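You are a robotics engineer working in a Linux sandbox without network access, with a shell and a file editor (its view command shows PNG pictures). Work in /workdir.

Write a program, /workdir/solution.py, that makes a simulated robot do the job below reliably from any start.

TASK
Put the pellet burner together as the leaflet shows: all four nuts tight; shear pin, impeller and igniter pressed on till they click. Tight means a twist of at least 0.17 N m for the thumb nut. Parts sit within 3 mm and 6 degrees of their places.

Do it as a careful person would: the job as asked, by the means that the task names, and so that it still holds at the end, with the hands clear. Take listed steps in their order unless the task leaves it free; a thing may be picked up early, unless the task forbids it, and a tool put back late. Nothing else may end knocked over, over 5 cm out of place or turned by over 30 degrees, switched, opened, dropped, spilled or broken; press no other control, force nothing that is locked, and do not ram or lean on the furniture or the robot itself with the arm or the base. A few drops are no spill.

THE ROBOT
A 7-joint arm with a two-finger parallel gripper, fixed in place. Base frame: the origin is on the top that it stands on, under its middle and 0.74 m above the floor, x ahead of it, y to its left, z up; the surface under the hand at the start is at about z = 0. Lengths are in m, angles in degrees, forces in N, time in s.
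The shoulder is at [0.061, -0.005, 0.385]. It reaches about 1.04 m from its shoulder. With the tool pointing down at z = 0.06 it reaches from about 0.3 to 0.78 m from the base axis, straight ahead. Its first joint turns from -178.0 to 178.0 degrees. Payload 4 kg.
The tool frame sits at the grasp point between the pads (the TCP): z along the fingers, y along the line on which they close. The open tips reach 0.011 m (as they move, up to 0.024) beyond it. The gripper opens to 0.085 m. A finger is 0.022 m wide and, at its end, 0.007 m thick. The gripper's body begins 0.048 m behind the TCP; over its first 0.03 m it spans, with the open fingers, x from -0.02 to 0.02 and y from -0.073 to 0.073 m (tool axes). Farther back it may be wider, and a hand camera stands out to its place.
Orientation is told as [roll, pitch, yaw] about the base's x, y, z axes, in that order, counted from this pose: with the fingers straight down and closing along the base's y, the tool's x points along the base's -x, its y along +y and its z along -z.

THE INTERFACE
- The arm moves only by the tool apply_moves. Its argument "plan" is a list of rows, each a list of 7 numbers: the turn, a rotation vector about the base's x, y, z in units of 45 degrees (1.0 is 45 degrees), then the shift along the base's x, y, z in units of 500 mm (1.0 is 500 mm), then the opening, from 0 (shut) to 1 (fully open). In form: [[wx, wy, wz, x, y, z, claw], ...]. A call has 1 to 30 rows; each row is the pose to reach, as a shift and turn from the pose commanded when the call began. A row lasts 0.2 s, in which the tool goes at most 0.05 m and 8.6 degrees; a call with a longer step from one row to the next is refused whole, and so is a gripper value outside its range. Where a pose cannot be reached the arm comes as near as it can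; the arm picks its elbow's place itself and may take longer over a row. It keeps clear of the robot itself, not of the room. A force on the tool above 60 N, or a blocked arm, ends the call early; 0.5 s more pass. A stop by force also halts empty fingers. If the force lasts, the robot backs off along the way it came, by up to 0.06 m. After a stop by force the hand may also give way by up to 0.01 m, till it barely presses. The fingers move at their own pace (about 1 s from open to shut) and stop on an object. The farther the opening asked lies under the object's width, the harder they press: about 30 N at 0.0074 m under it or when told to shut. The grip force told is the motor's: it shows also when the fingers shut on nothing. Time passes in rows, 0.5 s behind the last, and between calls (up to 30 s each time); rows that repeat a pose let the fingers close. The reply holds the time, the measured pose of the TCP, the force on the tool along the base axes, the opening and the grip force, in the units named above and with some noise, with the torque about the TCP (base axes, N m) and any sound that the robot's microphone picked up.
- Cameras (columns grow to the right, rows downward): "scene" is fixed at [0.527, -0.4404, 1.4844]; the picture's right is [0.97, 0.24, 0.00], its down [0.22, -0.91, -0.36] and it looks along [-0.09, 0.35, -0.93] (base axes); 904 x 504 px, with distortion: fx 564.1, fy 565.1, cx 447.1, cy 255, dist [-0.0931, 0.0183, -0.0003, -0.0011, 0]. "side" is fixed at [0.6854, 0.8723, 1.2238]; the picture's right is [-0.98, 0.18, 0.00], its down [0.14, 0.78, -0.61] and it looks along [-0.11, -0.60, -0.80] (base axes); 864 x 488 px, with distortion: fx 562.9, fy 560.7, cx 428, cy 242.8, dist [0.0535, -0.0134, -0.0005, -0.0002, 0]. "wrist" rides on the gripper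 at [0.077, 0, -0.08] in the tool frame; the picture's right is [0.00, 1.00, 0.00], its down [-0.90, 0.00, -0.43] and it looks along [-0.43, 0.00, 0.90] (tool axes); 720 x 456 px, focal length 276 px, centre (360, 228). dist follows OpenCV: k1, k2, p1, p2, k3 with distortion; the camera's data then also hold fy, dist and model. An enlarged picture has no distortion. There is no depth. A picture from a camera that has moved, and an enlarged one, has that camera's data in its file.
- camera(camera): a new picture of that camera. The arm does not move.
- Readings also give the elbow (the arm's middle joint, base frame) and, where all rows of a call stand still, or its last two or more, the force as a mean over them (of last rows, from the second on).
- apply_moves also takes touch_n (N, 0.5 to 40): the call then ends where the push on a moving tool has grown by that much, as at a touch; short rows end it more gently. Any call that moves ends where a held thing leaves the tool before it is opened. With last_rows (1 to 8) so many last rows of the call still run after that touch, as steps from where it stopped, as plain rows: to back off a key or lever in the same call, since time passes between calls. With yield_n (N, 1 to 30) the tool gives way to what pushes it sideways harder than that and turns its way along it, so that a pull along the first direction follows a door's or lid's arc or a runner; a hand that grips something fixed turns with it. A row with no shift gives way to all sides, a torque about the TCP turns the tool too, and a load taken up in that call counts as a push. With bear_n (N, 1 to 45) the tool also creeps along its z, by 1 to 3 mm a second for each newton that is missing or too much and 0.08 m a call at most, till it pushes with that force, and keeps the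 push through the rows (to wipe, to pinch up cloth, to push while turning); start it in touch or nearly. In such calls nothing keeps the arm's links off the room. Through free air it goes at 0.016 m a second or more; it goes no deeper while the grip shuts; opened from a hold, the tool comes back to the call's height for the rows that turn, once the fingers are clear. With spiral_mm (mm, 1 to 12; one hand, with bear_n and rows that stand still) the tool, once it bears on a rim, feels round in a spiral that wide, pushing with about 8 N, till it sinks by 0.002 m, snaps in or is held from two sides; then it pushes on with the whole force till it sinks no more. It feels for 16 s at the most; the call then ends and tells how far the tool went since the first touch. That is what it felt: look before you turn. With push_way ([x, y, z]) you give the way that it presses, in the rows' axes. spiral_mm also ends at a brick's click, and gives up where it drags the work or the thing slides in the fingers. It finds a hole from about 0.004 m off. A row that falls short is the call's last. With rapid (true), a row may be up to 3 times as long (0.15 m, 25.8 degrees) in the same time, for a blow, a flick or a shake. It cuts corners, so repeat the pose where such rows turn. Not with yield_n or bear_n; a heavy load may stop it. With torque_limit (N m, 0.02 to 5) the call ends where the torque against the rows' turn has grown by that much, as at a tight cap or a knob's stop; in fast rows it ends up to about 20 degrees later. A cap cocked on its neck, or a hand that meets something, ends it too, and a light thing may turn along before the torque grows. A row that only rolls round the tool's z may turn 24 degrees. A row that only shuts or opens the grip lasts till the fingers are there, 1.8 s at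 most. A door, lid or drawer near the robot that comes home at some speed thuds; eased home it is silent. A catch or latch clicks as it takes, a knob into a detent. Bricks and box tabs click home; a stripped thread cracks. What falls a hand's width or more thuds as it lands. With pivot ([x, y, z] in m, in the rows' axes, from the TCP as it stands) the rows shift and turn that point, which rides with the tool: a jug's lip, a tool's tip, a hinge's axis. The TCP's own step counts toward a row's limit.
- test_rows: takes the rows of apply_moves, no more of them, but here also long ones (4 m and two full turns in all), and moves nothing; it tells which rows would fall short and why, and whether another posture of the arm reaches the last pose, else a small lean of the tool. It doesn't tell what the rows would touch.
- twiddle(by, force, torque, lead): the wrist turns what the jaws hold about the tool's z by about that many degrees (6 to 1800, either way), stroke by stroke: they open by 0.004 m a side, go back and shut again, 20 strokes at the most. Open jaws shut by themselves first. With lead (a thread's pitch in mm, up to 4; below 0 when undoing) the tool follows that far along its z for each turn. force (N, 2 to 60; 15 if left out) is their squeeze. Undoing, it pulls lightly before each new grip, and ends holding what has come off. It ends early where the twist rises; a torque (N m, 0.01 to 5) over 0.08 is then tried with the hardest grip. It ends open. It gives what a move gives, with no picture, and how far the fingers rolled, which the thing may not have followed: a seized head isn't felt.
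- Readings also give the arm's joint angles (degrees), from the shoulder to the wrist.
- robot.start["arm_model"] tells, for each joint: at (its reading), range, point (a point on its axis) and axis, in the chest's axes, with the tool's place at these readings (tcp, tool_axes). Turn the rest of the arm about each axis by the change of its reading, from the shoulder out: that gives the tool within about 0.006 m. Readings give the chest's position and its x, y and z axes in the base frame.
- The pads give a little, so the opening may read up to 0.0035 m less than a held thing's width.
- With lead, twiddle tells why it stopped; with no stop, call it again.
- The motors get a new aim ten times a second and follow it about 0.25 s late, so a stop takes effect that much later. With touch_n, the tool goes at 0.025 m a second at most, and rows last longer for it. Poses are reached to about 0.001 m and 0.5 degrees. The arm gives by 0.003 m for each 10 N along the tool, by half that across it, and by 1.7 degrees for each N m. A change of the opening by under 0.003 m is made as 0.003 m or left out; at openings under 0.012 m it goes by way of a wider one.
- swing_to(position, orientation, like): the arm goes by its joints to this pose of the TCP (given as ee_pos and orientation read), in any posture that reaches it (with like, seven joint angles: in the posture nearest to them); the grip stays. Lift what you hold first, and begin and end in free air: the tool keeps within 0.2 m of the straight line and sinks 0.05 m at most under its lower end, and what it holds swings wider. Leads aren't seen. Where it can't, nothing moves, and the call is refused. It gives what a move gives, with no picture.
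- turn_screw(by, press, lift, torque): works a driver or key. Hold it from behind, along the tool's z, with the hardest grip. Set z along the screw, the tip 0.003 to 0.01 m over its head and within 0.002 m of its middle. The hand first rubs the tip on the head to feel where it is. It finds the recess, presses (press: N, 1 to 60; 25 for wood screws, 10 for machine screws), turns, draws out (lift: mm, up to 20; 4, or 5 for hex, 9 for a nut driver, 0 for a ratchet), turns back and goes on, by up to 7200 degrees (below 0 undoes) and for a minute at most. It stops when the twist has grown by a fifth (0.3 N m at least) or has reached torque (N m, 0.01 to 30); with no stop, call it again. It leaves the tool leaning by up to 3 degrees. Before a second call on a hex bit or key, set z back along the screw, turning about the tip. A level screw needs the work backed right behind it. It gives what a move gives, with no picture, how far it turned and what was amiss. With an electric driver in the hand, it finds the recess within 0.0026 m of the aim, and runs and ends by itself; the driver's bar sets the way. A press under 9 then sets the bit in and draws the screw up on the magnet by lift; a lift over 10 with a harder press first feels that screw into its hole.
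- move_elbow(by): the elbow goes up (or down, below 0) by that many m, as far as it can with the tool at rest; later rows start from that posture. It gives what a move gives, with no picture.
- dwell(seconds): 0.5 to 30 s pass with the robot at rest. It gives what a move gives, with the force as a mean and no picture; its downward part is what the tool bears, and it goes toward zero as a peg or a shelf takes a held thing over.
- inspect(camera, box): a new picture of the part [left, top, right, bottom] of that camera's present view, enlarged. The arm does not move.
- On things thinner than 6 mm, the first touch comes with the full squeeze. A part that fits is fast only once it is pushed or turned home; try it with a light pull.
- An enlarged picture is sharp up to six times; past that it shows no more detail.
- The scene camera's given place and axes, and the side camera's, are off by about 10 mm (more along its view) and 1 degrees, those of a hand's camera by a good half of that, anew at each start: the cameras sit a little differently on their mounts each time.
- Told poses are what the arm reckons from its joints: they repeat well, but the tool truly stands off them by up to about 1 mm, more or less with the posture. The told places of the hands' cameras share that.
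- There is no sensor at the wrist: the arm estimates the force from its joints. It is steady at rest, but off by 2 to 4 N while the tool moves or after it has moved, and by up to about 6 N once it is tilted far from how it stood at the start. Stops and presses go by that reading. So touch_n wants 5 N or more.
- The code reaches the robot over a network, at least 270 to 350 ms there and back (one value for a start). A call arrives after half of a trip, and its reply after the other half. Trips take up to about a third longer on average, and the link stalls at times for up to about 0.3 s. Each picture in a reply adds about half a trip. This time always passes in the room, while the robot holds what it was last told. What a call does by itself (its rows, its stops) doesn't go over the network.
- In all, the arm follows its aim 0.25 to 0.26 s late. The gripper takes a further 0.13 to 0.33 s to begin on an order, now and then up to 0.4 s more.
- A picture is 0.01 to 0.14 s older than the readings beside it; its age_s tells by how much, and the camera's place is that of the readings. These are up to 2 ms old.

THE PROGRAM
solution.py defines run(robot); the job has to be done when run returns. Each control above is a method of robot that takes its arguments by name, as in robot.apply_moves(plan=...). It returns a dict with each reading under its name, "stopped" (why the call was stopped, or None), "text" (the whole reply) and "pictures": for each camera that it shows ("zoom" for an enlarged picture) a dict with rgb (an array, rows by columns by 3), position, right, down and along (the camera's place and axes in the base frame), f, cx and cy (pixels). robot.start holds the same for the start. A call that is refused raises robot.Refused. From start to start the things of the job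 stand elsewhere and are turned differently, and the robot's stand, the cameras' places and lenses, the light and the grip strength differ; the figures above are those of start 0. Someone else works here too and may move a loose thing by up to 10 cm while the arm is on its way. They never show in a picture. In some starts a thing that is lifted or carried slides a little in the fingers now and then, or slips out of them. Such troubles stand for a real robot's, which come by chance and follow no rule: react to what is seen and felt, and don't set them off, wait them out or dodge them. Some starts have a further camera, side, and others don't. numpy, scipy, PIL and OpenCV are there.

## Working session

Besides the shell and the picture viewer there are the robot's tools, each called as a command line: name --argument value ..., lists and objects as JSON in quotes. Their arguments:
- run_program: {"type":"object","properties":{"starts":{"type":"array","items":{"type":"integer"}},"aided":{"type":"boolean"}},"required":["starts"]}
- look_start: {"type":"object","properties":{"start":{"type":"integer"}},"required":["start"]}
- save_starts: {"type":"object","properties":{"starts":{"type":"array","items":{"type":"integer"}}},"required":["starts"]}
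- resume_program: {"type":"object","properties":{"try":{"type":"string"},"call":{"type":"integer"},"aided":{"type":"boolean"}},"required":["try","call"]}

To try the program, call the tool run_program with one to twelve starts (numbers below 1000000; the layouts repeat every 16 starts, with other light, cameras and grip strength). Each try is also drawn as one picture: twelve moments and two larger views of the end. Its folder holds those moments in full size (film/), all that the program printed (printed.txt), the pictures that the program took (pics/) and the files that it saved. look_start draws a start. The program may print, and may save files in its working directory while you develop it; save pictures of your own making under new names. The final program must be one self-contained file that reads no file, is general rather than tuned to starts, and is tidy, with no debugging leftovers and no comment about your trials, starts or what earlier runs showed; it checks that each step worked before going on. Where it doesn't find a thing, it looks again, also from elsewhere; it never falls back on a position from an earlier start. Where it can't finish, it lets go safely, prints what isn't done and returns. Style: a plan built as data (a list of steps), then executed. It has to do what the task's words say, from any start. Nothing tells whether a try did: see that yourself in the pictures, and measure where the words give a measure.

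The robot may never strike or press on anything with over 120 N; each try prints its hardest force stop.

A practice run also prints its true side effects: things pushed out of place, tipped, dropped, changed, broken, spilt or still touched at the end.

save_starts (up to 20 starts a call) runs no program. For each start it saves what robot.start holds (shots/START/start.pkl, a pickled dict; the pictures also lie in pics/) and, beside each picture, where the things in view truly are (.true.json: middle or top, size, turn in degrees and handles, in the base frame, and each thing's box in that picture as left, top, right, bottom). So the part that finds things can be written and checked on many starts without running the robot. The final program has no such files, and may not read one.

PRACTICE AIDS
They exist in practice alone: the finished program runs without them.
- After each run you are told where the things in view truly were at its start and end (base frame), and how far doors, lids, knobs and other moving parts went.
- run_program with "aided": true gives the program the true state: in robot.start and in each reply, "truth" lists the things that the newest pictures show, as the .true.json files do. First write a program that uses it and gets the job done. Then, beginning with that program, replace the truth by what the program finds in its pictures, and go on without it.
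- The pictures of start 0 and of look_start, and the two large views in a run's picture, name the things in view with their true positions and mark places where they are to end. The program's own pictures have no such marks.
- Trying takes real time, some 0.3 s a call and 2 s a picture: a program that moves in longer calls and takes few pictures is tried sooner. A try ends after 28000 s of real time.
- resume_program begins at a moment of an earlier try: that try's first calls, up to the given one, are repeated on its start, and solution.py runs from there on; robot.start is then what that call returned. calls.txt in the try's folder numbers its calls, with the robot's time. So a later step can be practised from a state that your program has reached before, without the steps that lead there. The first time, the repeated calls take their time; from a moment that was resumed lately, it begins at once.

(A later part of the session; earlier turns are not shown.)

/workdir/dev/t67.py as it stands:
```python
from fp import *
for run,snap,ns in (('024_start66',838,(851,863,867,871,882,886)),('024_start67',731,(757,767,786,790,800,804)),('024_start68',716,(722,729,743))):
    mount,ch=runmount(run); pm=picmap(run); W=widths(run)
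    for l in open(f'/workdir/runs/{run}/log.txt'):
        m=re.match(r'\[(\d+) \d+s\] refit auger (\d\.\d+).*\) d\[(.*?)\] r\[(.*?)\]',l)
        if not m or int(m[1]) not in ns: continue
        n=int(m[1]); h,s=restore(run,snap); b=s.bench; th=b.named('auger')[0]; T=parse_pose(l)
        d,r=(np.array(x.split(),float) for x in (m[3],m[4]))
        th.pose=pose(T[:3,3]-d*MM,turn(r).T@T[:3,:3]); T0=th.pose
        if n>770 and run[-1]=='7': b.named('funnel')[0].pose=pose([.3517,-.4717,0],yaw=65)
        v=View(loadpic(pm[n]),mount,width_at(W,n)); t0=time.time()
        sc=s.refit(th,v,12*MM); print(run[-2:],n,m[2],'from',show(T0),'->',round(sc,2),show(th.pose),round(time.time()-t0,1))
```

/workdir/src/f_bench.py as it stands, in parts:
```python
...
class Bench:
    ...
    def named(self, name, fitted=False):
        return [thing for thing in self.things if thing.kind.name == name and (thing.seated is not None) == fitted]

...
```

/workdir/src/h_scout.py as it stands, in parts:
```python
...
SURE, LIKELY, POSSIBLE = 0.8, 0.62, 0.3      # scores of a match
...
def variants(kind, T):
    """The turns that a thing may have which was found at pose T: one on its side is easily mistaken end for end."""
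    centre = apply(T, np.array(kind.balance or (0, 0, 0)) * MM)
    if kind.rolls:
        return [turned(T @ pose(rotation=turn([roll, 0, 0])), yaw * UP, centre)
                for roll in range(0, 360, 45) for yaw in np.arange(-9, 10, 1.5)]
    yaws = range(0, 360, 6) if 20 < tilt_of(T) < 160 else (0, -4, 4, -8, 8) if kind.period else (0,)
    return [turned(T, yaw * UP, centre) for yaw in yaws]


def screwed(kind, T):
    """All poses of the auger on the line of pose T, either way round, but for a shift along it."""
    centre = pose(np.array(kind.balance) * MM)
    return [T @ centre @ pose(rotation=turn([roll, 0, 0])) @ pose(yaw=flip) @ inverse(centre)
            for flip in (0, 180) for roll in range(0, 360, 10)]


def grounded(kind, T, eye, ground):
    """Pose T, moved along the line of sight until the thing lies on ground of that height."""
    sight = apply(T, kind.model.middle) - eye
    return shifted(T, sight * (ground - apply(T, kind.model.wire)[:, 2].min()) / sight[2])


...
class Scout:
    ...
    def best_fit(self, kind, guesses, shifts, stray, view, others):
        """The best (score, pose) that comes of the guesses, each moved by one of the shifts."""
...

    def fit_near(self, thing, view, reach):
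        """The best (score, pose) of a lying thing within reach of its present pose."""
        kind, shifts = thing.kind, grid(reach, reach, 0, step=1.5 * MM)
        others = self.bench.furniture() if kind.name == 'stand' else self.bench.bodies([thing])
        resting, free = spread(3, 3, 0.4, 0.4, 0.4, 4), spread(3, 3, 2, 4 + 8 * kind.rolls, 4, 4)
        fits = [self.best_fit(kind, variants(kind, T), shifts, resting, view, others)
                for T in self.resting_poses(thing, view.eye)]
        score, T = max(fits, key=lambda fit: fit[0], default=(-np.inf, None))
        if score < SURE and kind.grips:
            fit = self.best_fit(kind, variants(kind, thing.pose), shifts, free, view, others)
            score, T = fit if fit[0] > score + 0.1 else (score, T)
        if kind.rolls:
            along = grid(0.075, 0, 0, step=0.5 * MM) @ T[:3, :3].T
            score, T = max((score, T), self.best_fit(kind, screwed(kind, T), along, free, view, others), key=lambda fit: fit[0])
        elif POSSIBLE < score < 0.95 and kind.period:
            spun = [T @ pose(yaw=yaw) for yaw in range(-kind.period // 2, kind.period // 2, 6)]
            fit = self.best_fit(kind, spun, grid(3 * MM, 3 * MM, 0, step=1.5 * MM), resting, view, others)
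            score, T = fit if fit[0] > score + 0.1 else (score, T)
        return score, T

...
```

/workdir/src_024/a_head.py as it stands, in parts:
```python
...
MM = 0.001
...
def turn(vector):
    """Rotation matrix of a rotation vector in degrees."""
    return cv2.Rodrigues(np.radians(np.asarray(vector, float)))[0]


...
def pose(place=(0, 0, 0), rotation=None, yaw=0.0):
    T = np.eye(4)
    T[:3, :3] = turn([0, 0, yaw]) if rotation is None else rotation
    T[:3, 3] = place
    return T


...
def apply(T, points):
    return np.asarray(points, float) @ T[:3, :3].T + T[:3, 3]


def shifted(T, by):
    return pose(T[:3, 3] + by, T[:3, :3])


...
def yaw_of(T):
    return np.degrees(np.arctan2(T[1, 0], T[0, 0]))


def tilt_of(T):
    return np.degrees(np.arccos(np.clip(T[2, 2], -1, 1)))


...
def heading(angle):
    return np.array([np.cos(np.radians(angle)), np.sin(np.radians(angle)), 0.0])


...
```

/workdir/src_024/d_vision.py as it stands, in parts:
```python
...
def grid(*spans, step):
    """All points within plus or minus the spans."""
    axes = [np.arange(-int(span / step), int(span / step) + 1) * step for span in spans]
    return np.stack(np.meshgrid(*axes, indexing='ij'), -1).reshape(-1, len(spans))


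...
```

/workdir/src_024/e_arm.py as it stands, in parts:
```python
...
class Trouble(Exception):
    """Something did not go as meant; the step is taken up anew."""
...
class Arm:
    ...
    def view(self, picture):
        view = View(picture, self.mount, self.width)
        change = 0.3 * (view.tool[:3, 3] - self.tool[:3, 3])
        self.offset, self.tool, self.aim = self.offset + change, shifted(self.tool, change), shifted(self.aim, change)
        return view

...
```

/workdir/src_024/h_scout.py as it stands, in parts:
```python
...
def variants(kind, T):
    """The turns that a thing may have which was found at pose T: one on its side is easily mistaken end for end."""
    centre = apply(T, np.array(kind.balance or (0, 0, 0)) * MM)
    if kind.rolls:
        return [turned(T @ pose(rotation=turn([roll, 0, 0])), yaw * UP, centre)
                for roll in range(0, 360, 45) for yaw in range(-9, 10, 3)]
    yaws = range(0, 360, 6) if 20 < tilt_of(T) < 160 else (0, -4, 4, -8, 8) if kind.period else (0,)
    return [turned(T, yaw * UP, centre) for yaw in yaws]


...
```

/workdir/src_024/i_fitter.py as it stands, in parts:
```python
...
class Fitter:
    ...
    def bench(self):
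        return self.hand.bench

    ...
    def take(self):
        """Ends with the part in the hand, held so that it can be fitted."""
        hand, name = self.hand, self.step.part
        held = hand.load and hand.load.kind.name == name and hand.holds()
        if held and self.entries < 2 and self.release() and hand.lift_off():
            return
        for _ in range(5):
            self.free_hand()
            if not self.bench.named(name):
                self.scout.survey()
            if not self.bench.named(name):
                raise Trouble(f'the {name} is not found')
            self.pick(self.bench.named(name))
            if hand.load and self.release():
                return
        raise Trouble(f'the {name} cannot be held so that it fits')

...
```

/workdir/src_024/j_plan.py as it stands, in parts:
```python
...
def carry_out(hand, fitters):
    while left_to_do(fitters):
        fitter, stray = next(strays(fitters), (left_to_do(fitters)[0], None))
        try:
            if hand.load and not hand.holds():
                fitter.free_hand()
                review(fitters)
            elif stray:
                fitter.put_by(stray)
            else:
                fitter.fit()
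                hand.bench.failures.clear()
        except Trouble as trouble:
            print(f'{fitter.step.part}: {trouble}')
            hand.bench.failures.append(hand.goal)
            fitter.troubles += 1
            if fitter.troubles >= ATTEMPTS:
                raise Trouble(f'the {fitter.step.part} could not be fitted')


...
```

```bash
cd /workdir; dev/ed.sh <<'E'
sub('src/h_scout.py','''for roll in range(0, 360, 45) for yaw in np.arange(-9, 10, 1.5)]''','''for roll in range(0, 360, 45) for yaw in range(-9, 10, 3)]''')
sub('src/h_scout.py','''def grounded(kind''','''def sidestepped(kind, T, eye):
    """Poses of the auger on the table that are easily taken for pose T: beside it and rolled."""
    T = pose(apply(T, kind.model.middle), yaw=yaw_of(T)) @ pose(rotation=turn([roll_of(T), 0, 0])) @ pose(-kind.model.middle)
    return [shifted(grounded(kind, T @ pose(rotation=turn([roll, 0, 0])), eye, 0.0), aside * MM * heading(yaw_of(T) + 90))
            for aside in range(-10, 11, 2) for roll in range(-90, 91, 15)]


def grounded(kind''')
sub('src/h_scout.py','''view, others), key=lambda fit: fit[0])
        elif POSSIBLE''','''view, others), key=lambda fit: fit[0])
            if POSSIBLE < score < 0.95:
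                fit = self.best_fit(kind, sidestepped(kind, T, view.eye), grid(MM, MM, 0, step=MM), free, view, others)
                score, T = fit if fit[0] > score else (score, T)
        elif POSSIBLE''')
sub('src/a_head.py','''def tilt_of(T):''','''def roll_of(T):
    return np.degrees(np.arctan2(T[2, 1], T[2, 2]))


def tilt_of(T):''')
E
dev/build.sh; cd dev; time python t67.py
```

```text
2476 solution.py
66 851 0.74 from (537.89 64.12 58.19 | [12.24 -0.5 ] yaw 132.30) -> 0.26 (537.89 64.12 58.19 | [12.24 -0.5 ] yaw 132.30) 1.6
66 863 0.72 from (553.44 76.05 60.09 | [61.79  1.32] yaw 135.54) -> 0.41 (553.44 76.05 60.09 | [61.79  1.32] yaw 135.54) 2.0
66 867 0.68 from (550.17 106.63 54.55 | [-101.94    4.2 ] yaw 135.06) -> 0.65 (535.86 127.69 19.55 | [70.43 -7.08] yaw 139.26) 2.7
66 871 0.38 from (481.70 174.20 29.80 | [-161.      0.53] yaw -42.78) -> 0.92 (557.46 90.07 13.70 | [-143.5    -0.09] yaw 135.58) 2.2
66 882 1.06 from (536.51 118.61 14.89 | [0.2  0.42] yaw 135.90) -> 1.06 (560.53 88.03 14.23 | [164.77   0.  ] yaw 135.75) 0.7
66 886 0.99 from (560.53 88.08 14.12 | [164.62   0.  ] yaw 135.70) -> 0.99 (559.99 87.78 13.65 | [163.77  -0.01] yaw 135.75) 0.9
67 757 1.08 from (407.26 -433.06 11.95 | [ 0.64 -0.98] yaw -108.40) -> 1.1 (408.16 -434.31 14.12 | [15.13 -0.19] yaw -108.58) 0.7
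67 757 1.08 from (405.02 -431.81 8.31 | [ 0.32 -0.57] yaw -105.52) -> 1.11 (408.16 -434.30 14.12 | [15.08 -0.19] yaw -108.58) 0.7
67 767 1.10 from (408.19 -434.24 14.18 | [15.03 -0.18] yaw -108.66) -> 1.0 (407.56 -434.76 14.13 | [13.43 -0.43] yaw -108.62) 0.6
67 786 0.72 from (482.70 -428.02 17.43 | [ 0.37 -0.24] yaw -124.64) -> 1.19 (474.97 -427.85 14.89 | [48.26  0.12] yaw -123.15) 1.1
67 790 0.61 from (479.10 -431.30 18.10 | [89.7  1.9] yaw -123.01) -> 1.15 (474.78 -427.67 14.62 | [47.46  0.08] yaw -123.16) 1.1
67 800 0.66 from (467.90 -443.41 16.30 | [0.11 0.54] yaw -121.76) -> 1.21 (474.84 -427.74 14.79 | [47.86  0.13] yaw -123.13) 1.1
67 804 1.15 from (473.99 -437.36 15.44 | [-159.22    0.02] yaw -122.63) -> 1.15 (475.26 -427.81 14.27 | [46.74 -0.04] yaw -123.12) 0.7
68 722 1.13 from (420.09 -43.10 14.13 | [12.95 -0.03] yaw 80.17) -> 1.13 (420.36 -43.15 14.09 | [15.31  0.04] yaw 80.24) 0.8
68 729 0.52 from (420.00 -43.10 48.90 | [15.3 -0. ] yaw 80.20) -> 0.19 (420.00 -43.10 48.90 | [15.3 -0. ] yaw 80.20) 1.5
68 743 1.17 from (416.90 -40.81 16.66 | [-0.92  1.12] yaw 81.10) -> 1.17 (416.31 -41.10 14.53 | [-13.21   0.14] yaw 80.89) 0.8
real	0m19.893s
user	0m21.723s
sys	0m0.152s
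```

```bash
cd /workdir; dev/ed.sh <<'E'
cut('src/h_scout.py','''        if kind.rolls:
            along = grid''','''        elif POSSIBLE < score < 0.95 and kind.period''','''        if kind.rolls:
            score, T = self.fit_auger(kind, (score, T), free, view, others)
''')
sub('src/h_scout.py','''    def fit_near(self, thing''','''    def fit_auger(self, kind, fit, stray, view, others):
        """Betters a (score, pose) of the auger, whose flight also matches when it is screwed along or rolled aside."""
        for _ in range(2):
            along = grid(0.075, 0, 0, step=0.5 * MM) @ fit[1][:3, :3].T
            fit = max(fit, self.best_fit(kind, screwed(kind, fit[1]), along, stray, view, others), key=lambda fit: fit[0])
            if not POSSIBLE < fit[0] < 0.95:
                break
            aside, shifts = sidestepped(kind, fit[1], view.eye), grid(MM, MM, 0, step=MM)
            fit = max(fit, self.best_fit(kind, aside, shifts, stray, view, others), key=lambda fit: fit[0])
        return fit

    def fit_near(self, thing''')
E
dev/build.sh; cd dev; time python t67.py; grep -n "def fit_near" -A22 ../src/h_scout.py
```

```text
2483 solution.py
66 851 0.74 from (537.89 64.12 58.19 | [12.24 -0.5 ] yaw 132.30) -> 0.26 (537.89 64.12 58.19 | [12.24 -0.5 ] yaw 132.30) 1.6
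66 863 0.72 from (553.44 76.05 60.09 | [61.79  1.32] yaw 135.54) -> 0.57 (553.44 76.05 60.09 | [61.79  1.32] yaw 135.54) 2.7
66 867 0.68 from (550.17 106.63 54.55 | [-101.94    4.2 ] yaw 135.06) -> 0.7 (553.68 110.20 20.47 | [70.72 -3.75] yaw 137.91) 4.3
66 871 0.38 from (481.70 174.20 29.80 | [-161.      0.53] yaw -42.78) -> 1.06 (560.08 87.76 13.94 | [164.4   -0.02] yaw 135.65) 1.4
66 882 1.06 from (536.51 118.61 14.89 | [0.2  0.42] yaw 135.90) -> 1.06 (560.53 88.03 14.23 | [164.77   0.  ] yaw 135.75) 0.7
66 886 0.99 from (560.53 88.08 14.12 | [164.62   0.  ] yaw 135.70) -> 0.99 (559.99 87.78 13.65 | [163.77  -0.01] yaw 135.75) 0.8
67 757 1.08 from (407.26 -433.06 11.95 | [ 0.64 -0.98] yaw -108.40) -> 1.1 (408.16 -434.31 14.12 | [15.13 -0.19] yaw -108.58) 0.6
67 757 1.08 from (405.02 -431.81 8.31 | [ 0.32 -0.57] yaw -105.52) -> 1.11 (408.16 -434.30 14.12 | [15.08 -0.19] yaw -108.58) 0.6
67 767 1.10 from (408.19 -434.24 14.18 | [15.03 -0.18] yaw -108.66) -> 1.0 (407.56 -434.76 14.13 | [13.43 -0.43] yaw -108.62) 0.6
67 786 0.72 from (482.70 -428.02 17.43 | [ 0.37 -0.24] yaw -124.64) -> 1.2 (474.97 -427.86 14.91 | [48.33  0.12] yaw -123.15) 1.3
67 790 0.61 from (479.10 -431.30 18.10 | [89.7  1.9] yaw -123.01) -> 1.16 (474.78 -427.68 14.60 | [47.55  0.07] yaw -123.16) 1.3
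67 800 0.66 from (467.90 -443.41 16.30 | [0.11 0.54] yaw -121.76) -> 1.21 (474.84 -427.74 14.79 | [47.86  0.13] yaw -123.13) 1.4
67 804 1.15 from (473.99 -437.36 15.44 | [-159.22    0.02] yaw -122.63) -> 1.15 (475.26 -427.81 14.27 | [46.74 -0.04] yaw -123.12) 0.6
68 722 1.13 from (420.09 -43.10 14.13 | [12.95 -0.03] yaw 80.17) -> 1.13 (420.36 -43.15 14.09 | [15.31  0.04] yaw 80.24) 0.8
68 729 0.52 from (420.00 -43.10 48.90 | [15.3 -0. ] yaw 80.20) -> 0.19 (420.00 -43.10 48.90 | [15.3 -0. ] yaw 80.20) 1.4
68 743 1.17 from (416.90 -40.81 16.66 | [-0.92  1.12] yaw 81.10) -> 1.17 (416.31 -41.10 14.53 | [-13.21   0.14] yaw 80.89) 0.7
258:    def fit_near(self, thing, view, reach):
259-        """The best (score, pose) of a lying thing within reach of its present pose."""
260-        kind, shifts = thing.kind, grid(reach, reach, 0, step=1.5 * MM)
261-        others = self.bench.furniture() if kind.name == 'stand' else self.bench.bodies([thing])
262-        resting, free = spread(3, 3, 0.4, 0.4, 0.4, 4), spread(3, 3, 2, 4 + 8 * kind.rolls, 4, 4)
263-        fits = [self.best_fit(kind, variants(kind, T), shifts, resting, view, others)
264-                for T in self.resting_poses(thing, view.eye)]
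265-        score, T = max(fits, key=lambda fit: fit[0], default=(-np.inf, None))
266-        if score < SURE and kind.grips:
267-            fit = self.best_fit(kind, variants(kind, thing.pose), shifts, free, view, others)
268-            score, T = fit if fit[0] > score + 0.1 else (score, T)
269-        if kind.rolls:
270-            score, T = self.fit_auger(kind, (score, T), free, view, others)
271-        elif POSSIBLE < score < 0.95 and kind.period:
272-            spun = [T @ pose(yaw=yaw) for yaw in range(-kind.period // 2, kind.period // 2, 6)]
273-            fit = self.best_fit(kind, spun, grid(3 * MM, 3 * MM, 0, step=1.5 * MM), resting, view, others)
274-            score, T = fit if fit[0] > score + 0.1 else (score, T)
275-        return score, T
276-
277-    def refit(self, thing, view, reach):
278-        """Fits a lying thing anew within about reach of its pose, and tells how well it matches."""
279-        view = view.without(self.bench.burner([thing]))
280-        score, T = self.fit_near(thing, view, reach)
real	0m21.752s
user	0m23.533s
sys	0m0.140s
```

```bash
cd /workdir; dev/ed.sh <<'E'
sub('src/i_fitter.py','''            if not self.bench.named(name):
                raise Trouble(f'the {name} is not found')
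''','''            if not self.bench.named(name):
                raise Trouble(f'the {name} is not found', weight=5)
''')
sub('src/j_plan.py','''            fitter.troubles += 1
''','''            fitter.troubles += trouble.weight
''')
E
grep -n "class Trouble" -B2 -A6 src/*.py; cat src/e_arm.py
```

```text
src/e_arm.py-7-
src/e_arm.py-8-
src/e_arm.py:9:class Trouble(Exception):
src/e_arm.py-10-    """Something did not go as meant; the step is taken up anew."""
src/e_arm.py-11-
src/e_arm.py-12-
src/e_arm.py-13-def steep(room):
src/e_arm.py-14-    """A cost that rises as room shrinks from 1 to 0, so that plans keep some of it for what comes out differently."""
src/e_arm.py-15-    return 8 * max(0.0, 1 - room) if room > 0 else np.inf
# ---------------------------------------------------------------- the arm

FINGERS_DOWN = np.diag([-1.0, 1.0, -1.0])
FULL_OPENING = 0.085
WRIST_LENGTH, UPPER_ARM, FOREARM, ARM_RADIUS = 0.3095, 0.4208, 0.3144, 0.055
NEAREST, FARTHEST = 0.244, 0.731      # from the shoulder to the wrist


class Trouble(Exception):
    """Something did not go as meant; the step is taken up anew."""


def steep(room):
    """A cost that rises as room shrinks from 1 to 0, so that plans keep some of it for what comes out differently."""
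    return 8 * max(0.0, 1 - room) if room > 0 else np.inf


class Kinematics:
    """The arm with its elbow up."""

    def __init__(self, start):
        model, chest = start['arm_model'], np.array(start['chest position'])
        self.at = np.array(model['at'])
        self.points, self.axes = np.array(model['point']) + chest, unit(model['axis'])
        self.tool = pose(np.array(model['tcp']) + chest, Rotation.from_matrix(np.array(model['tool_axes']).T).as_matrix())
        self.shoulder = np.r_[self.points[0, :2], self.points[1, 2]]

    def forward(self, joints):
        """The tool's pose, and a point on each joint's axis with its direction."""
        R, t, points, axes = np.eye(3), np.zeros(3), np.zeros((7, 3)), np.zeros((7, 3))
        for j in range(7):
            points[j], axes[j] = R @ self.points[j] + t, R @ self.axes[j]
            R = R @ turn(self.axes[j] * (joints[j] - self.at[j]))
            t = points[j] - R @ self.points[j]
        return pose(t, R) @ self.tool, points, axes

    def bearing(self, point):
        return np.degrees(np.arctan2(point[1] - self.shoulder[1], point[0] - self.shoulder[0]))

    def stretch(self, T):
        """Distance from the shoulder to the wrist."""
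        return np.linalg.norm(T[:3, 3] - WRIST_LENGTH * T[:3, 2] - self.shoulder)

    def posture(self, T):
        """Joint angles for this tool pose, or for the nearest one within reach; the joints' ranges are not heeded."""
        wrist = T[:3, 3] - WRIST_LENGTH * T[:3, 2]
        a, b, d = UPPER_ARM, FOREARM, np.clip(self.stretch(T), 0.2, 0.73)
        lean = np.arccos(unit(wrist - self.shoulder)[2]) - np.arccos((a * a + d * d - b * b) / (2 * a * d))
        elbow = np.pi - np.arccos((a * a + b * b - d * d) / (2 * a * b))
        joints = np.array([self.bearing(wrist), np.degrees(lean), 0, np.degrees(elbow), 0, 0, 0])
        M = self.forward(joints)[0][:3, :3].T @ T[:3, :3]
        joints[4:] = -np.degrees([np.arctan2(-M[1, 2], -M[0, 2]), -np.arccos(np.clip(M[2, 2], -1, 1)),
                                  np.arctan2(-M[2, 1], M[2, 0])])
        return joints

    def strain(self, T):
        """How near this tool pose takes the arm to its limits: 0 at ease, inf beyond them."""
        d = self.stretch(T)
        if not NEAREST < d < FARTHEST:
            return np.inf
        q = np.abs(self.posture(T))
        rooms = [(d - NEAREST) / 0.006, (FARTHEST - d) / 0.005, (150 - q[0]) / 3, (100 - q[4]) / 4, (q[5] - 3) / 2,
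                 (113 - q[5]) / 3, (170 - q[6]) / 5]
        excess = [(0.2635 - d) / 0.01, (d - 0.697) / 0.018, (q[4] - 45) / 40, (13 - q[5]) / 6, (q[6] - 115) / 32]
        return steep(min(rooms)) + q[6] / 400 + (np.maximum(excess, 0) ** 2).sum()

    def lift_strain(self, T):
        """The strain at this pose and on the way straight up from it."""
        below = self.shoulder[2] - (T[2, 3] - WRIST_LENGTH * T[2, 2])
        return max(self.strain(T), self.strain(shifted(T, np.clip(below, 0, 0.1) * UP)))

    def way(self, A, B):
        """Tool poses from A to B as all joints turn evenly."""
        first, last = self.posture(A), self.posture(B)
        count = int(np.abs((last - first) / [3, 3, 3, 3, 8, 8, 12]).max()) + 2
        return [A, *(self.forward(joints)[0] for joints in np.linspace(first, last, count)[1:-1]), B]

    def within_reach(self, T):
        """The pose moved in or out until the arm reaches it."""
        outward = heading(self.bearing(T[:3, 3] - WRIST_LENGTH * T[:3, 2]))
        for _ in range(40):
            d = self.stretch(T)
            T = shifted(T, outward * 0.005 * (int(d < NEAREST + 0.004) - int(d > FARTHEST - 0.004)))
        return T


def hand_pose(place, camera_side, lean=0.0):
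    """The tool at place, fingers down, its camera on the side of that heading, the fingers leaning towards it."""
    return pose(place, turn([0, 0, camera_side + 180]) @ turn([0, lean, 0]) @ FINGERS_DOWN)


def between(A, B, share):
    return pose(A[:3, 3] + share * (B[:3, 3] - A[:3, 3]), turn(share * turn_of(B @ inverse(A))) @ A[:3, :3])


def strides(path, step, angle):
    """Poses along a path, evenly spaced so that no stride is longer than step or angle."""
    costs = [max(apart(A, B) / step, angle_between(A, B) / angle, 1e-6) for A, B in zip(path, path[1:])]
    ends = np.cumsum(costs)
    marks = np.linspace(0, ends[-1], int(np.ceil(ends[-1])) + 1)[1:]
    legs = np.minimum(np.searchsorted(ends, marks), len(costs) - 1)
    return [between(path[k], path[k + 1], 1 - (ends[k] - mark) / costs[k]) for k, mark in zip(legs, marks)]


class Arm:
    """Moves and readings, in the frame of the wrist camera's told poses."""

    def __init__(self, robot):
        self.robot, self.kinematics = robot, Kinematics(robot.start)
        self.mount, self.offset, self.opening = np.eye(4), np.zeros(3), robot.start['grip_width']
        self.told = ''
        self.note(robot.start)

    def note(self, reply):
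        rotation = Rotation.from_euler('xyz', reply['orientation'], degrees=True).as_matrix() @ FINGERS_DOWN
        self.aim = self.tool = pose(np.array(reply['ee_pos']) + self.offset, rotation)
        self.reply, self.stopped, self.joints = reply, reply['stopped'], np.array(reply['joint angles'])
        self.width, self.force = reply['grip_width'], np.array(reply['force'])
        self.told += reply['text'].lower()
        return reply

    def was_told(self, *words):
        """Whether a reply has held one of these words since told was last emptied."""
        return any(word in self.told for word in words)

    def call(self, control, **arguments):
        try:
            return self.note(getattr(self.robot, control)(**arguments))
        except self.robot.Refused as refusal:
            raise Trouble(f'{control} was refused: {refusal}')

    def send(self, poses, **options):
        """One call through these poses.  The commanded pose is not told, so it is kept track of as aim."""
        share = float(np.clip(self.opening / FULL_OPENING, 0, 1))
        turns = [turn_of(T @ inverse(self.aim)) for T in poses]
        rows = [[*map(float, w / 45), *map(float, (T[:3, 3] - self.aim[:3, 3]) / 0.5), share] for w, T in zip(turns, poses)]
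        reply, goal = self.call('apply_moves', plan=rows, **options), poses[-1]
        arrived = apart(self.tool, goal) < 3 * MM and angle_between(self.tool, goal) < 3
        if 'out of reach' in reply['text'] and not arrived:
            self.stopped = 'the pose is out of reach'
        elif not self.stopped and np.linalg.norm(self.force) > 5:
            self.aim = goal
        elif not self.stopped and arrived:
            self.aim = between(goal, self.tool, 0.25)

    def follow(self, path, step=0.045, angle=8.0, **options):
        """Goes along the poses of a path; False if the move was stopped."""
        poses = strides([self.aim, *path], step, angle)
        while poses:
            turned = [angle_between(self.aim, T) > 160 for T in poses[:30]]
            count = turned.index(True) if any(turned) else len(turned)
            self.send(poses[:count], **options)
            if self.stopped:
                return False
            poses = strides([self.aim, *poses[count:]], step * 1.05, angle * 1.05) if poses[count:] else []
        return True

    def go(self, path, **options):
        if not self.follow(path, **options):
            raise Trouble(f'a move was stopped: {self.stopped}')

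    def swing(self, T, splits=2):
        """Goes by the joints, into the posture with the elbow up; where that is refused, in shorter stages."""
        angles = Rotation.from_matrix(T[:3, :3] @ FINGERS_DOWN).as_euler('xyz', degrees=True)
        try:
            self.note(self.robot.swing_to(position=(T[:3, 3] - self.offset).tolist(), orientation=angles.tolist(),
                                          like=self.kinematics.posture(T).tolist()))
        except self.robot.Refused:
            way = self.kinematics.way(self.aim, T)
            if splits and len(way) > 3:
                self.swing(way[len(way) // 2], splits - 1)
                self.swing(T, splits - 1)
            else:
                self.follow(way[1:])
        if self.stopped:
            raise Trouble(f'a swing was stopped: {self.stopped}')

    def grip(self, opening):
        self.opening, aim = opening, self.aim
        self.send([aim])
        self.aim = self.aim if self.stopped else aim

    def view(self, picture):
        view = View(picture, self.mount, self.width)
        change = 0.3 * (view.tool[:3, 3] - self.tool[:3, 3])
        self.offset, self.tool, self.aim = self.offset + change, shifted(self.tool, change), shifted(self.aim, change)
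        return view

    def enlarged(self, low, high):
        return self.robot.inspect(camera='wrist', box=[float(v) for v in (*low, *high)])['pictures']['zoom']

    def look(self, points=None, margin=0.0):
        """A wrist picture, enlarged round the given points if there are any."""
        if points is not None:
            camera = Camera(self.tool @ WRIST_CAMERA, self.mount, self.width)
            uv, room = camera.project(points), margin / np.maximum(camera.local(points)[:, 2:], 0.02) * WRIST_F
            low, high = np.clip((uv - room).min(0), 0, WRIST_SIZE), np.clip((uv + room).max(0), 0, WRIST_SIZE)
            half = WRIST_SIZE / min(5.0, (WRIST_SIZE / np.maximum(high - low, 1)).min()) / 2
            if half[0] < 0.43 * WRIST_SIZE[0]:
                middle = np.clip((low + high) / 2, half, WRIST_SIZE - half)
                return self.view(self.enlarged(middle - half, middle + half))
        return self.view(self.robot.camera(camera='wrist')['pictures']['wrist'])

    def panorama(self):
        """The whole wrist picture at twice its size, put together from four enlargements."""
        half = WRIST_SIZE / 2
        tiles = [[self.enlarged(half * (x, y), half * (x + 1, y + 1)) for x in (0, 1)] for y in (0, 1)]
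        return self.view({**tiles[0][0], 'rgb': np.vstack([np.hstack([tile['rgb'] for tile in row]) for row in tiles])})
```

```bash
cd /workdir; dev/ed.sh <<'E'
sub('src/i_fitter.py','''                raise Trouble(f'the {name} is not found', weight=5)
''','''                self.troubles += 4      # a search of the whole table stands for several attempts
                raise Trouble(f'the {name} is not found')
''')
sub('src/j_plan.py','''            fitter.troubles += trouble.weight
''','''            fitter.troubles += 1
''')
E
dev/build.sh; cd dev; time python plan.py
```

```text
2484 solution.py
0 60s fan:t0 pot:t5 gua:t0 nut:t0s150l0 nut:t0s150l0 nut:t0s150l0 nut:t12r18s150l8 bea:t0 mot:t0 aug:t5P pin:t5 imp:t5 cov:t30 ign:t8 spr:t16 fun:t20o5
1 21s fan:t8 pot:t12 gua:t12 nut:t0s150l0 nut:t0s150l0 nut:t0s150l0 nut:t8s150l4 bea:t8 mot:t12 aug:t10Pd4 pin:t12 imp:t2 cov:t12 ign:t0 spr:t0 fun:t5
2 24s fan:t12 pot:t0 gua:t25 nut:t0s150l0 nut:t0s150l0 nut:t0s150l0 nut:t5s150l0 bea:t16r12 mot:t25 aug:t5P pin:t20 imp:t12 cov:t5 ign:t0 spr:t0 fun:t0
3 34s fan:t25 pot:t0 gua:t5 nut:t5s150l0 nut:t5s150l0 nut:t12s150l0 nut:t16s150l0 bea:t8 mot:t20 aug:t5P pin:t8 imp:t5 cov:t2 ign:t0 spr:t2 fun:t0
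4 40s fan:t20r6 pot:t5 gua:t12 nut:t0s150l0 nut:t0s150l0 nut:t5s150l0 nut:t25s150l8 bea:t12 mot:t8 aug:t15P>PARK15/15>t10Pd4 pin:t12 imp:t12 cov:t12 ign:t0 spr:t0 fun:t5
5 20s fan:t12 pot:t5 gua:t8 nut:t0s150l0 nut:t0s150l0 nut:t0s150l0 nut:t12s150l4 bea:t12 mot:t8 aug:t10Pd4 pin:t12 imp:t2 cov:t8 ign:t0 spr:t2 fun:t5
6 49s fan:t0 pot:t5 gua:t35c3 nut:t0s150l0 nut:t0s150l0 nut:t12s150l0 nut:t20r6o5s150l4 bea:t0 mot:t0 aug:t0P pin:t8 imp:t0 cov:t40 ign:t8 spr:t5 fun:t5
7 24s fan:t2 pot:t5 gua:t8 nut:t0s150l0 nut:t0s150l0 nut:t12s150l0 nut:t25s150l4 bea:t12 mot:t8 aug:t10Pd4 pin:t12 imp:t2 cov:t12 ign:t0 spr:t2 fun:t5
8 26s fan:t20 pot:t5 gua:t5 nut:t5s150l4 nut:t0s150l0 nut:t0s150l0 nut:t12s150l4 mot:t16 aug:t30P>PARK15/15>t10Pd4 pin:t35 imp:t16 cov:t12 ign:t0 spr:t0 fun:t12
9 72s fan:t2 pot:t5 gua:t8 nut:t0s150l0 nut:t0s150l0 nut:t20s150l0 nut:t16r18s150l4c6 bea:t12 mot:t16 aug:t5Pd4 pin:t12 imp:t2 cov:t12 ign:t0 spr:t2 fun:t5
10 29s fan:t30 pot:t12 gua:t50c3 nut:t0s150l0 nut:t0s150l0 nut:t0s150l0 nut:t2s150l0 bea:t5 mot:t8 aug:t0P pin:t0 imp:t45 cov:t8 ign:t0 spr:t12 fun:t0
11 40s fan:t8 pot:t0 gua:t8 nut:t0s150l0 nut:t0s150l0 nut:t0s150l0 nut:t20s150l0 bea:t2 mot:t12 aug:t0P pin:t8 imp:t16 cov:t0 ign:t2 spr:t35 fun:t0
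12 32s fan:t20 pot:t12 gua:t0 nut:t0s150l0 nut:t16s150l0 nut:t20s150l0 nut:t20s150l24 bea:t0 mot:t8c2 aug:t0P pin:t2 imp:t2 cov:t5 ign:t5 spr:t5 fun:t0
13 30s fan:t12 pot:t0 gua:t20 nut:t0s150l0 nut:t0s150l0 nut:t5s150l0 nut:t12s150l0 bea:t5 mot:t8 aug:t0P pin:t5 imp:t0 cov:t2 ign:t0 spr:t16 fun:t0
14 28s fan:t0 pot:t0 gua:t8 nut:t0s150l0 nut:t5s150l0 nut:t8s150l0 nut:t12s150l0 bea:t16 mot:t12 aug:t0P pin:t5 imp:t16 cov:t0 ign:t0 spr:t16 fun:t0
15 22s fan:t2 pot:t0 gua:t8 nut:t0s150l0 nut:t0s150l0 nut:t8s150l0 nut:t12s150l0 bea:t5 mot:t12 aug:t0P pin:t5 imp:t25 cov:t0 ign:t0 spr:t0 fun:t0
real	4m38.448s
user	9m7.654s
sys	0m0.143s
```

```bash
cd /workdir; cat src/f_bench.py
```

```text
# ---------------------------------------------------------------- what is where, and what the arm would touch

@dataclass(eq=False)
class Thing:
    kind: Kind
    pose: np.ndarray
    score: float = 1.0
    seated: np.ndarray = None      # its pose on the chassis once it is fitted

    @property
    def body(self):
        return self.kind.model, self.pose

    @property
    def middle(self):
        return apply(self.pose, self.kind.model.middle)

    @property
    def corners(self):
        return apply(self.pose, self.kind.model.wire)

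    @property
    def stands(self):
        """Whether it is the right way up on the table or on its wooden rest."""
        return (self.kind.rolls or tilt_of(self.pose) < 8) and self.corners[:, 2].min() < 0.02


CORNER_PICKS = np.array(list(itertools.product((0, 1), (2, 3), (4, 5))))


def gap(boxes, frame, bodies, most):
    """The least distance, up to most, from boxes (rows of x0, x1, y0, y1, z0, z1 in frame) to (model, pose) pairs."""
    low, high = boxes[:, 0::2], boxes[:, 1::2]
    outer_low, outer_high = low.min(0) - most, high.max(0) + most
    corners, back = boxes[:, CORNER_PICKS].reshape(-1, 3), inverse(frame)
    for model, T in bodies:
        M = back @ T
        middle = apply(M, model.middle)
        if np.linalg.norm(middle - np.clip(middle, outer_low, outer_high)) > model.radius:
            continue
        most = min(most, model.distance(apply(inverse(M), corners)).min())
        points = apply(M, model.wire)
        points = points[np.all((points > outer_low) & (points < outer_high), axis=1)][:, None]
        if len(points):
            over = np.maximum(low - points, points - high)
            most = min(most, (np.linalg.norm(np.maximum(over, 0), axis=2) + np.minimum(over.max(2), 0)).min())
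    return most


def clearance(points, bodies):
    """Roughly how far each point lies from the nearest of the (model, pose) pairs."""
    return np.min([model.distance(apply(inverse(T), points)) for model, T in bodies], 0)


def bounds(model):
    return np.stack([model.wire.min(0), model.wire.max(0)], 1).reshape(1, 6)


class Bench:
    def __init__(self, kinematics, chassis):
        self.kinematics, self.leaflet, self.things = kinematics, None, []
        self.chassis = self.surveyed = chassis     # as last seen from close by, and as seen from all round
        self.failures = []         # tool poses at which the present step has gone wrong

    def named(self, name, fitted=False):
        return [thing for thing in self.things if thing.kind.name == name and (thing.seated is not None) == fitted]

    @property
    def table(self):
        return shifted(self.chassis, -self.chassis[2, 3] * UP)

    def loose(self):
        return [thing for thing in self.things if thing.seated is None]

    def fitted(self):
        return [thing for thing in self.things if thing.seated is not None]

    def place_chassis(self, T):
        """Takes a new sighting of the chassis, unless it is farther off than the arm ever errs."""
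        if np.all(abs((T - self.surveyed)[:3, 3]) < np.array([3, 3, 1.7]) * MM) and angle_between(T, self.surveyed) < 0.5:
            self.chassis = T
            for thing in self.fitted():
                thing.pose = T @ thing.seated

    def furniture(self):
        return [(CHASSIS, self.chassis), (BASE, np.eye(4))] + [(LEAFLET, self.leaflet)] * (self.leaflet is not None)

    def bodies(self, but=()):
        return self.furniture() + [thing.body for thing in self.things if thing not in but]

    def burner(self, but=()):
        """The chassis and what is on it."""
        on_it = [thing for thing in self.things if thing not in but and self.over_chassis(thing.middle[None])[0]]
        return [(CHASSIS, self.chassis)] + [thing.body for thing in on_it]

    def obstacles(self, but=()):
        handles = [(MUG_HANDLE, mug.pose) for mug in self.named('mug')]
        return self.bodies(but) + handles + [(ROOM, self.table)]

    def spots(self, step):
        """Places on the table within the arm's reach."""
        spots = apply(self.table, grid(0.64, 0.43, 0, step=step) + [0, 0.012, 0])
        return spots[np.linalg.norm(spots - self.kinematics.shoulder, axis=1) < 1.08]

    def over_chassis(self, points, margin=MM):
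        return CHASSIS.distance(apply(inverse(self.chassis), points) * [1, 1, 0]) <= margin

    def open_spots(self, step):
        """Points just over the table or the chassis where a thing could lie."""
        spots = self.spots(step) + 0.015 * UP
        spots[self.over_chassis(spots)] += (DECK + 25) * MM * UP
        return spots[clearance(spots, self.furniture()) > 0.015]

    def perches(self, height):
        """Places at that height over the chassis where a thing could lie on it or on what it bears."""
        spots = apply(self.chassis, grid(0.18, 0.097, 0, step=0.004) + height * UP)
        return spots[clearance(spots, self.burner()) < 0.016]

    def doubt(self, tool):
        """What speaks against coming once more as the hand came when something went wrong."""
        return sum(1.0 for T in self.failures if apart(T, tool) < 0.13 and np.trace(T[:3, :3].T @ tool[:3, :3]) > 2.96)

    def hand_gap(self, tool, opening, but=(), most=0.008):
        return gap(hand_boxes(opening) * MM, tool, self.obstacles(but), most)

    def arm_gap(self, tool):
        """How far the upper arm and the forearm stay from what is tall."""
        joints = self.kinematics.forward(self.kinematics.posture(tool))[1]
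        points = dotted(joints[[1, 3]], joints[[3, 5]], 0.02)
        tall = [(ROOM, self.table), (MAST, np.eye(4))] + self.furniture()[2:]
        return clearance(points, tall).min() - ARM_RADIUS


# ---------------------------------------------------------------- choosing a hold

LEANS = np.unique(np.outer([1, -1], [0, 2, 5, 8, 12, 16, *range(20, 60, 5), *range(60, 181, 10)]))
PAD_HALF_WIDTH = 11.0
STROKE_PLAY = 0.009  # by which the fingers open between two strokes on a nut
STROKE_STEP = 15     # degrees between the poses of a stroke
STEEPEST = 0.56      # cosine of the farthest that the fingers may lean from straight down


@dataclass
class Hold:
    """The tool's pose in a part's frame before and after the pads shut, and the width of the part there."""
    coming: np.ndarray
    tool: np.ndarray
    width: float
    cost: float = 0.0


def tool_tilt(T):
    return 180 - tilt_of(T)


def pad_places(grip, lean, height, down):
    """How far aside and how deep (mm) the pads may go, their tips above the ground.  Their corners stay within the
    grip's depth; a hand that leans far may also go past it."""
    aside, sine, cosine = np.array([0, -4, 4, -7, 7, -9, 9]), np.sin(np.radians(lean)), np.cos(np.radians(lean))
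    needed, corner = grip.span * abs(sine), PAD_HALF_WIDTH * abs(sine) + aside * sine
    free = height - PAD_HALF_WIDTH * abs(down[0]) + aside * down[0] - abs(down[1]) * (grip.width / 2 + 12)
    free = np.minimum(free / down[2], max(grip.depth, needed))
    within = np.minimum(free, (max(grip.depth, needed) - corner) / max(abs(cosine), 0.1))
    within[within * abs(cosine) + corner < needed - 1] = 0
    for depth in (within,) if abs(lean) <= 45 or grip.span else (within, free) if abs(lean) <= 90 else (free,):
        best = np.argmax(np.minimum(depth, 5) + 0.2 * depth - 0.25 * abs(aside))
        if depth[best] > 0.8:
            yield aside[best], depth[best]


def possible_holds(thing, rolled):
    """The holds that come square on to the thing, or those that come rolled."""
    ground, holds = thing.corners[:, 2].min(), []
    for grip in thing.kind.grips:
        rolls = [roll for roll in range(-grip.roll, grip.roll + 1, 6) if bool(roll) == rolled]
        for frame, side, slide, roll in itertools.product(grip.frames, grip.headings, grip.slides, rolls):
            centre, leaning = (grip.centre + slide * heading(side + 90)) * MM, turn(roll * heading(side + 90))
            upward = (thing.pose @ frame)[2, :3] @ leaning
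            height = (apply(thing.pose @ frame, centre)[2] - ground) / MM - 1.9
            for lean in LEANS[abs(LEANS) <= grip.lean] if abs(upward @ heading(side)) < 0.75 else ():
                square_on = hand_pose(centre, side + 90, lean)[:3, :3]
                down = -upward @ square_on
                for aside, depth in pad_places(grip, lean, height, down) if down[2] > STEEPEST else ():
                    reach = pose([-aside * MM, 0, depth * MM - tip_reach(grip.width * MM)])
                    coming, tool = (frame @ pose(centre, R) @ reach for R in (leaning @ square_on, square_on))
                    cost = (min(abs(lean), 180 - abs(lean)) + tool_tilt(thing.pose @ coming)) / 24 + abs(roll) / 6
                    holds.append(Hold(coming, tool, grip.width * MM, grip.cost + cost + abs(slide) / 25 + abs(aside) / 40))
    return holds


def backed(tool, distance):
    return shifted(tool, -distance * tool[:3, 2])


def hover_over(thing, tool):
    """The tool drawn back along its fingers until it has the thing in full view."""
    reach = (thing.corners - tool[:3, 3]) @ tool[:3, 2]
    return backed(tool, max(0.06, 0.045 - reach.min()))


def pads_only(thing, hold, margin=0.8 * MM):
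    """Whether the hand touches the thing with nothing but its pads."""
    return gap(hand_boxes(hold.width + 3 * MM) * MM, thing.pose @ hold.tool, [thing.body], MM) >= margin - MM


def pick_cost(bench, thing, hold, margin=0.8 * MM):
    """What speaks against taking the thing with this hold, and the opening to come with."""
    tool = thing.pose @ hold.coming
    hover = hover_over(thing, tool)
    cost = max(map(bench.kinematics.lift_strain, (tool, hover))) + bench.doubt(tool)
    if np.isfinite(cost) and bench.arm_gap(tool) > 0.01 and pads_only(thing, hold, margin):
        for extra, play in enumerate((7, 4.5, 2.5, 1.2)):
            opening = min(hold.width + 2 * (play + angle_between(hold.coming, hold.tool) * hold.width * 5) * MM, FULL_OPENING)
            least = bench.hand_gap(tool, opening, [thing])
            if least > margin and gap(hand_boxes(opening) * MM, tool, [thing.body], MM) > margin - 0.3 * MM:
                way = min(bench.hand_gap(between(tool, hover, share), opening, [thing]) for share in (0.25, 0.5, 0.75, 1))
                if way > margin + max(3.2 - 1.5 * extra, 0) * MM:
                    return cost + (0, 0.7, 2.5, 8)[extra] + max(0, 5 - way / MM) / 4, opening
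    return np.inf, None


def set_cost(bench, thing, tool, width):
    """What speaks against letting go of the thing with the tool there, and the opening for it."""
    kinematics, coming = bench.kinematics, [shifted(tool, height * UP) for height in (0, 0.012, 0.03, 0.06)]
    cost = max(kinematics.lift_strain(tool), kinematics.strain(backed(tool, 0.045)), kinematics.strain(coming[-1]))
    if np.isinf(cost) or bench.arm_gap(tool) < 0.01:
        return np.inf, None
    cost += bench.doubt(tool)
    down, best = min(bench.hand_gap(T, width, [thing]) for T in coming), (np.inf, None)
    for extra, play in enumerate((5, 2.5) if down > -MM else ()):
        if cost + 0.7 * extra < best[0]:
            opening = min(width + 2 * play * MM, FULL_OPENING)
            least = min(down, *(bench.hand_gap(backed(tool, back), opening, [thing]) for back in (0, 0.015, 0.04))) / MM
            total = cost + 0.7 * extra + max(0, 4 - least) ** 2 / 7 + steep((least + 1) / 2)
            best = (total, opening) if total < best[0] else best
    return best


def cheapest(options, further_cost, best=None):
    """Of (cost, option) pairs, the (cost, option, detail) that is cheapest with its further cost, unless best is."""
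    for cost, option in sorted(options, key=lambda pair: pair[0]):
        if best and cost >= best[0]:
            break
        more, detail = further_cost(option)
        if cost + more < (best[0] if best else np.inf):
            best = (cost + more, option, detail)
    return best


def falls_back(kind, T, tip):
    """Whether a part that is tipped by this rotation vector from lying like T would fall back when it is let go."""
    for share in (0.5, 1):
        points = (kind.model.wire - np.array(kind.balance) * MM) @ (turn(share * tip) @ T[:3, :3]).T
        foot = points[points[:, 2].argmin()]
        if foot @ unit(np.cross(tip, UP)) < -0.2 * foot[2]:
            return False
    return True


def best_rest(kind, hold):
    """How a part that is held so is best let go on the table, to lie as nearly upright as can be: the cost, the pose in
    which it is let go, and the pose in which it comes to lie."""
    hand = apply(hold.tool, (hand_boxes(hold.width + 0.01) * MM)[:, CORNER_PICKS].reshape(-1, 3))
    options = []
    for rest in kind.rests:
        lying = min((rest @ symmetry for symmetry in kind.symmetries), key=lambda T: tool_tilt(T @ hold.tool))
        lying = shifted(lying, -apply(lying, kind.model.middle) * [1, 1, 0])
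        for short in {max(0.0, tool_tilt(lying @ hold.tool) - lean) for lean in (50, 42, 35, 28)}:
            tip = short * unit(np.cross(UP, (lying @ hold.tool)[:3, 2]))
            if short < 3 or (short < 65 and falls_back(kind, lying, tip)):
                T = turned(lying, tip, apply(lying, kind.model.middle))
                T = shifted(T, -apply(T, kind.model.wire)[:, 2].min() * UP)
                fall = max(0.0, 1.0 - apply(T, hand)[:, 2].min() / MM)
                if fall < 15:
                    cost = tilt_of(rest) / 5 + tool_tilt(T @ hold.tool) / 12 + short / 4 + fall
                    options.append((cost, shifted(T, fall * MM * UP), lying))
    return min(options, key=lambda option: option[0], default=(np.inf, None, None))


def crowding(bench, thing, spots):
    """What speaks against having the thing at each of these spots of the table."""
    free = clearance(spots + 0.004 * UP, bench.obstacles([thing])[:-1])
    edge = np.min([0.65, 0.42] - np.abs(apply(inverse(bench.chassis), spots)[:, :2]), axis=1)
    radius = np.linalg.norm((spots - bench.kinematics.shoulder)[:, :2], axis=1)
    lacking = np.maximum([thing.kind.model.radius + 0.07 - free, 1.5 * thing.kind.model.radius + 0.1 - edge], 0)
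    return np.abs(radius - 0.48) / 0.15 + lacking[0] / 0.02 + lacking[1] / 0.012


def free_round(bench, thing, T):
    """How far the thing, at pose T, would be from everything but the table."""
    return gap(bounds(thing.kind.model), shifted(T, 2 * MM * UP), bench.obstacles([thing])[:-1], 0.02)


def parking_place(bench, thing, hold, rest, lying, next_holds):
    """A pose like rest on the table, clear of everything and in easy reach, from where the thing can be taken with one
    of the next holds once it has come to lie; and the opening to let go with."""
    spots = bench.spots(0.03)
    costs = crowding(bench, thing, spots) + np.linalg.norm(spots - thing.middle, axis=1)
    options = [(costs[k], pose(spots[k], yaw=yaw) @ rest) for k in np.argsort(costs)[:80:2] for yaw in range(0, 360, 30)]

    def cost_of(T):
        cost, opening = set_cost(bench, thing, T @ hold.tool, hold.width)
        if np.isinf(cost) or free_round(bench, thing, T) < 0.015:
            return np.inf, None
        thing.pose = T @ inverse(rest) @ lying
        again = np.clip(np.sort([pick_cost(bench, thing, other)[0] for other in next_holds] or [0])[:3] - 1.5, 0, 8)
        cramped = 1 - bench.hand_gap(backed(T @ hold.tool, 0.06), opening, [thing], 0.03) / 0.03
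        return cost + 2 * cramped + 0.75 * again[0] + 0.25 * again[-1], opening

    best = cheapest(options, cost_of)
    if best is None:
        raise Trouble(f'there is no room to lay the {thing.kind.name} down')
    return best[1:]


# ---------------------------------------------------------------- working with the finger tips

def fingertip_poses(bench, point):
    """Poses of the shut hand with the lowest edge of its tips at the point, and what speaks against each."""
    bearing = bench.kinematics.bearing(point)
    for side, lean in itertools.product(range(-120, 121, 30), (0, -6, -12, -20, -30, 12, 25)):
        tool = hand_pose(point, bearing + side, lean) @ pose([np.sign(lean) * PAD_HALF_WIDTH * MM, 0, -tip_reach(0)])
        yield abs(lean) / 10 + bench.kinematics.lift_strain(tool) + bench.doubt(tool), tool


def grip_strain(bench, thing, T, hold):
    """Roughly what would speak against taking the thing with this hold if it lay at pose T."""
    tool = T @ hold.coming
    strain = max(map(bench.kinematics.lift_strain, (tool, backed(tool, 0.07))))
    return strain if np.isfinite(strain) and bench.hand_gap(tool, hold.width + 0.008, [thing]) > MM else np.inf


def best_push(bench, thing, holds):
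    """The tool's pose at the start of a push that takes the thing to a freer place, if possible one where it can be
    taken with one of the holds, and the shift of that push."""
    options, low = [], thing.corners[:, 2].min()
    for angle, length in itertools.product(range(0, 360, 20), (0.035, 0.07, 0.12)):
        way = heading(angle)
        gaps = [free_round(bench, thing, shifted(thing.pose, share * length * way)) for share in (0.25, 0.5, 0.75, 1)]
        if min(gaps) > 0 and gaps[-1] > 5 * MM:
            behind = thing.middle + (((thing.corners - thing.middle) @ way).min() - 0.018) * way
            crowded = crowding(bench, thing, (thing.middle + length * way)[None] * [1, 1, 0])[0]
            there = shifted(thing.pose, length * way)
            crowded += min([12, *(grip_strain(bench, thing, there, hold) for hold in holds)]) + length / 0.1
            for cost, tool in fingertip_poses(bench, np.r_[behind[:2], low + 4 * MM]):
                options.append((crowded + cost / 2, (tool, (length + 0.006) * way)))

    def cost_of(option):
        tool, shift = option
        coming = min(bench.hand_gap(backed(tool, distance), 0) for distance in (0, 0.02, 0.04, 0.08))
        clear = coming > 2 * MM and min(bench.hand_gap(shifted(tool, share * shift), 0, [thing]) for share in (0.5, 1)) > 2 * MM
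        return bench.kinematics.strain(shifted(tool, shift)) if clear and bench.arm_gap(tool) > 0.01 else np.inf, None

    best = cheapest(options, cost_of)
    if best is None:
        raise Trouble(f'the {thing.kind.name} can be neither held nor pushed')
    return best[1]


def best_stroke(bench, nut):
    """The poses of the tool along the longest clockwise stroke that it can give the nut."""
    grip = nut.kind.grips[0]
    head, best = apply(nut.pose, np.array(grip.centre) * MM), (0, None)
    for lean, side in itertools.product(range(0, 30, 4), (0, -30, 30, -60, 60)):
        reach = pose([0, 0, 6 * MM - tip_reach(grip.width * MM)])
        arc = [hand_pose(head, bench.kinematics.bearing(head) + side + angle, -lean) @ reach
               for angle in range(75, -76, -STROKE_STEP)]
        if 10 - lean / 4 > best[0]:
            free = [max(map(bench.kinematics.strain, (T, backed(T, 0.03)))) < 2.5
                    and bench.hand_gap(shifted(T, -7 * MM * UP), grip.width * MM + STROKE_PLAY, [nut]) > 2 * MM for T in arc]
            for good, run in itertools.groupby(zip(free, arc), key=lambda pair: pair[0]):
                poses = [T for _, T in run]
                if good and len(poses) > 2 and len(poses) - 1 - lean / 4 > best[0]:
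                    best = (len(poses) - 1 - lean / 4, poses[:len(poses) - 1 + len(poses) % 2])
    if best[1] is None:
        raise Trouble('there is no room to turn the nut')
    return best[1]
```

```bash
cd /workdir/dev; (time python fallen.py 2 2 auger) 2>&1 | tail -20
```

```text
auger     rest 0  15 k  7 seed 511 free 10   2s t15Pd4c2
auger     rest 0  15 k 12 seed 950 free -7  18s t20r12>PARK15/15>t15Pd4
auger     rest 1  15 k  0 seed 144 free  3   1s t5P
auger     rest 1  15 k 13 seed 948 free  2   2s t5P
auger     rest 2  45 k  3 seed 311 free 20   2s t25Pd8
auger     rest 2  45 k 13 seed 423 free  2   2s t45Pd14c2
auger     rest 3  45 k  4 seed 827 free  1   3s t40P>PARK15/15>t10Pd4
auger     rest 3  45 k  4 seed 409 free -24   6s t70P>PARK45/45>t5Pd4c3
auger     rest 4  75 k 10 seed 549 free -6   6s t55P>PARK15/15>t15Pd4
auger     rest 4  75 k  1 seed 27 free  7   2s t45Pd14c2
auger     rest 5  75 k 13 seed 753 free  1   3s t65P>PARK15/15>t0P
auger     rest 5  75 k 13 seed 538 free -27   7s t90o5>PARK140/165>t165Pd4

real	0m31.115s
user	0m55.308s
sys	0m0.076s
```

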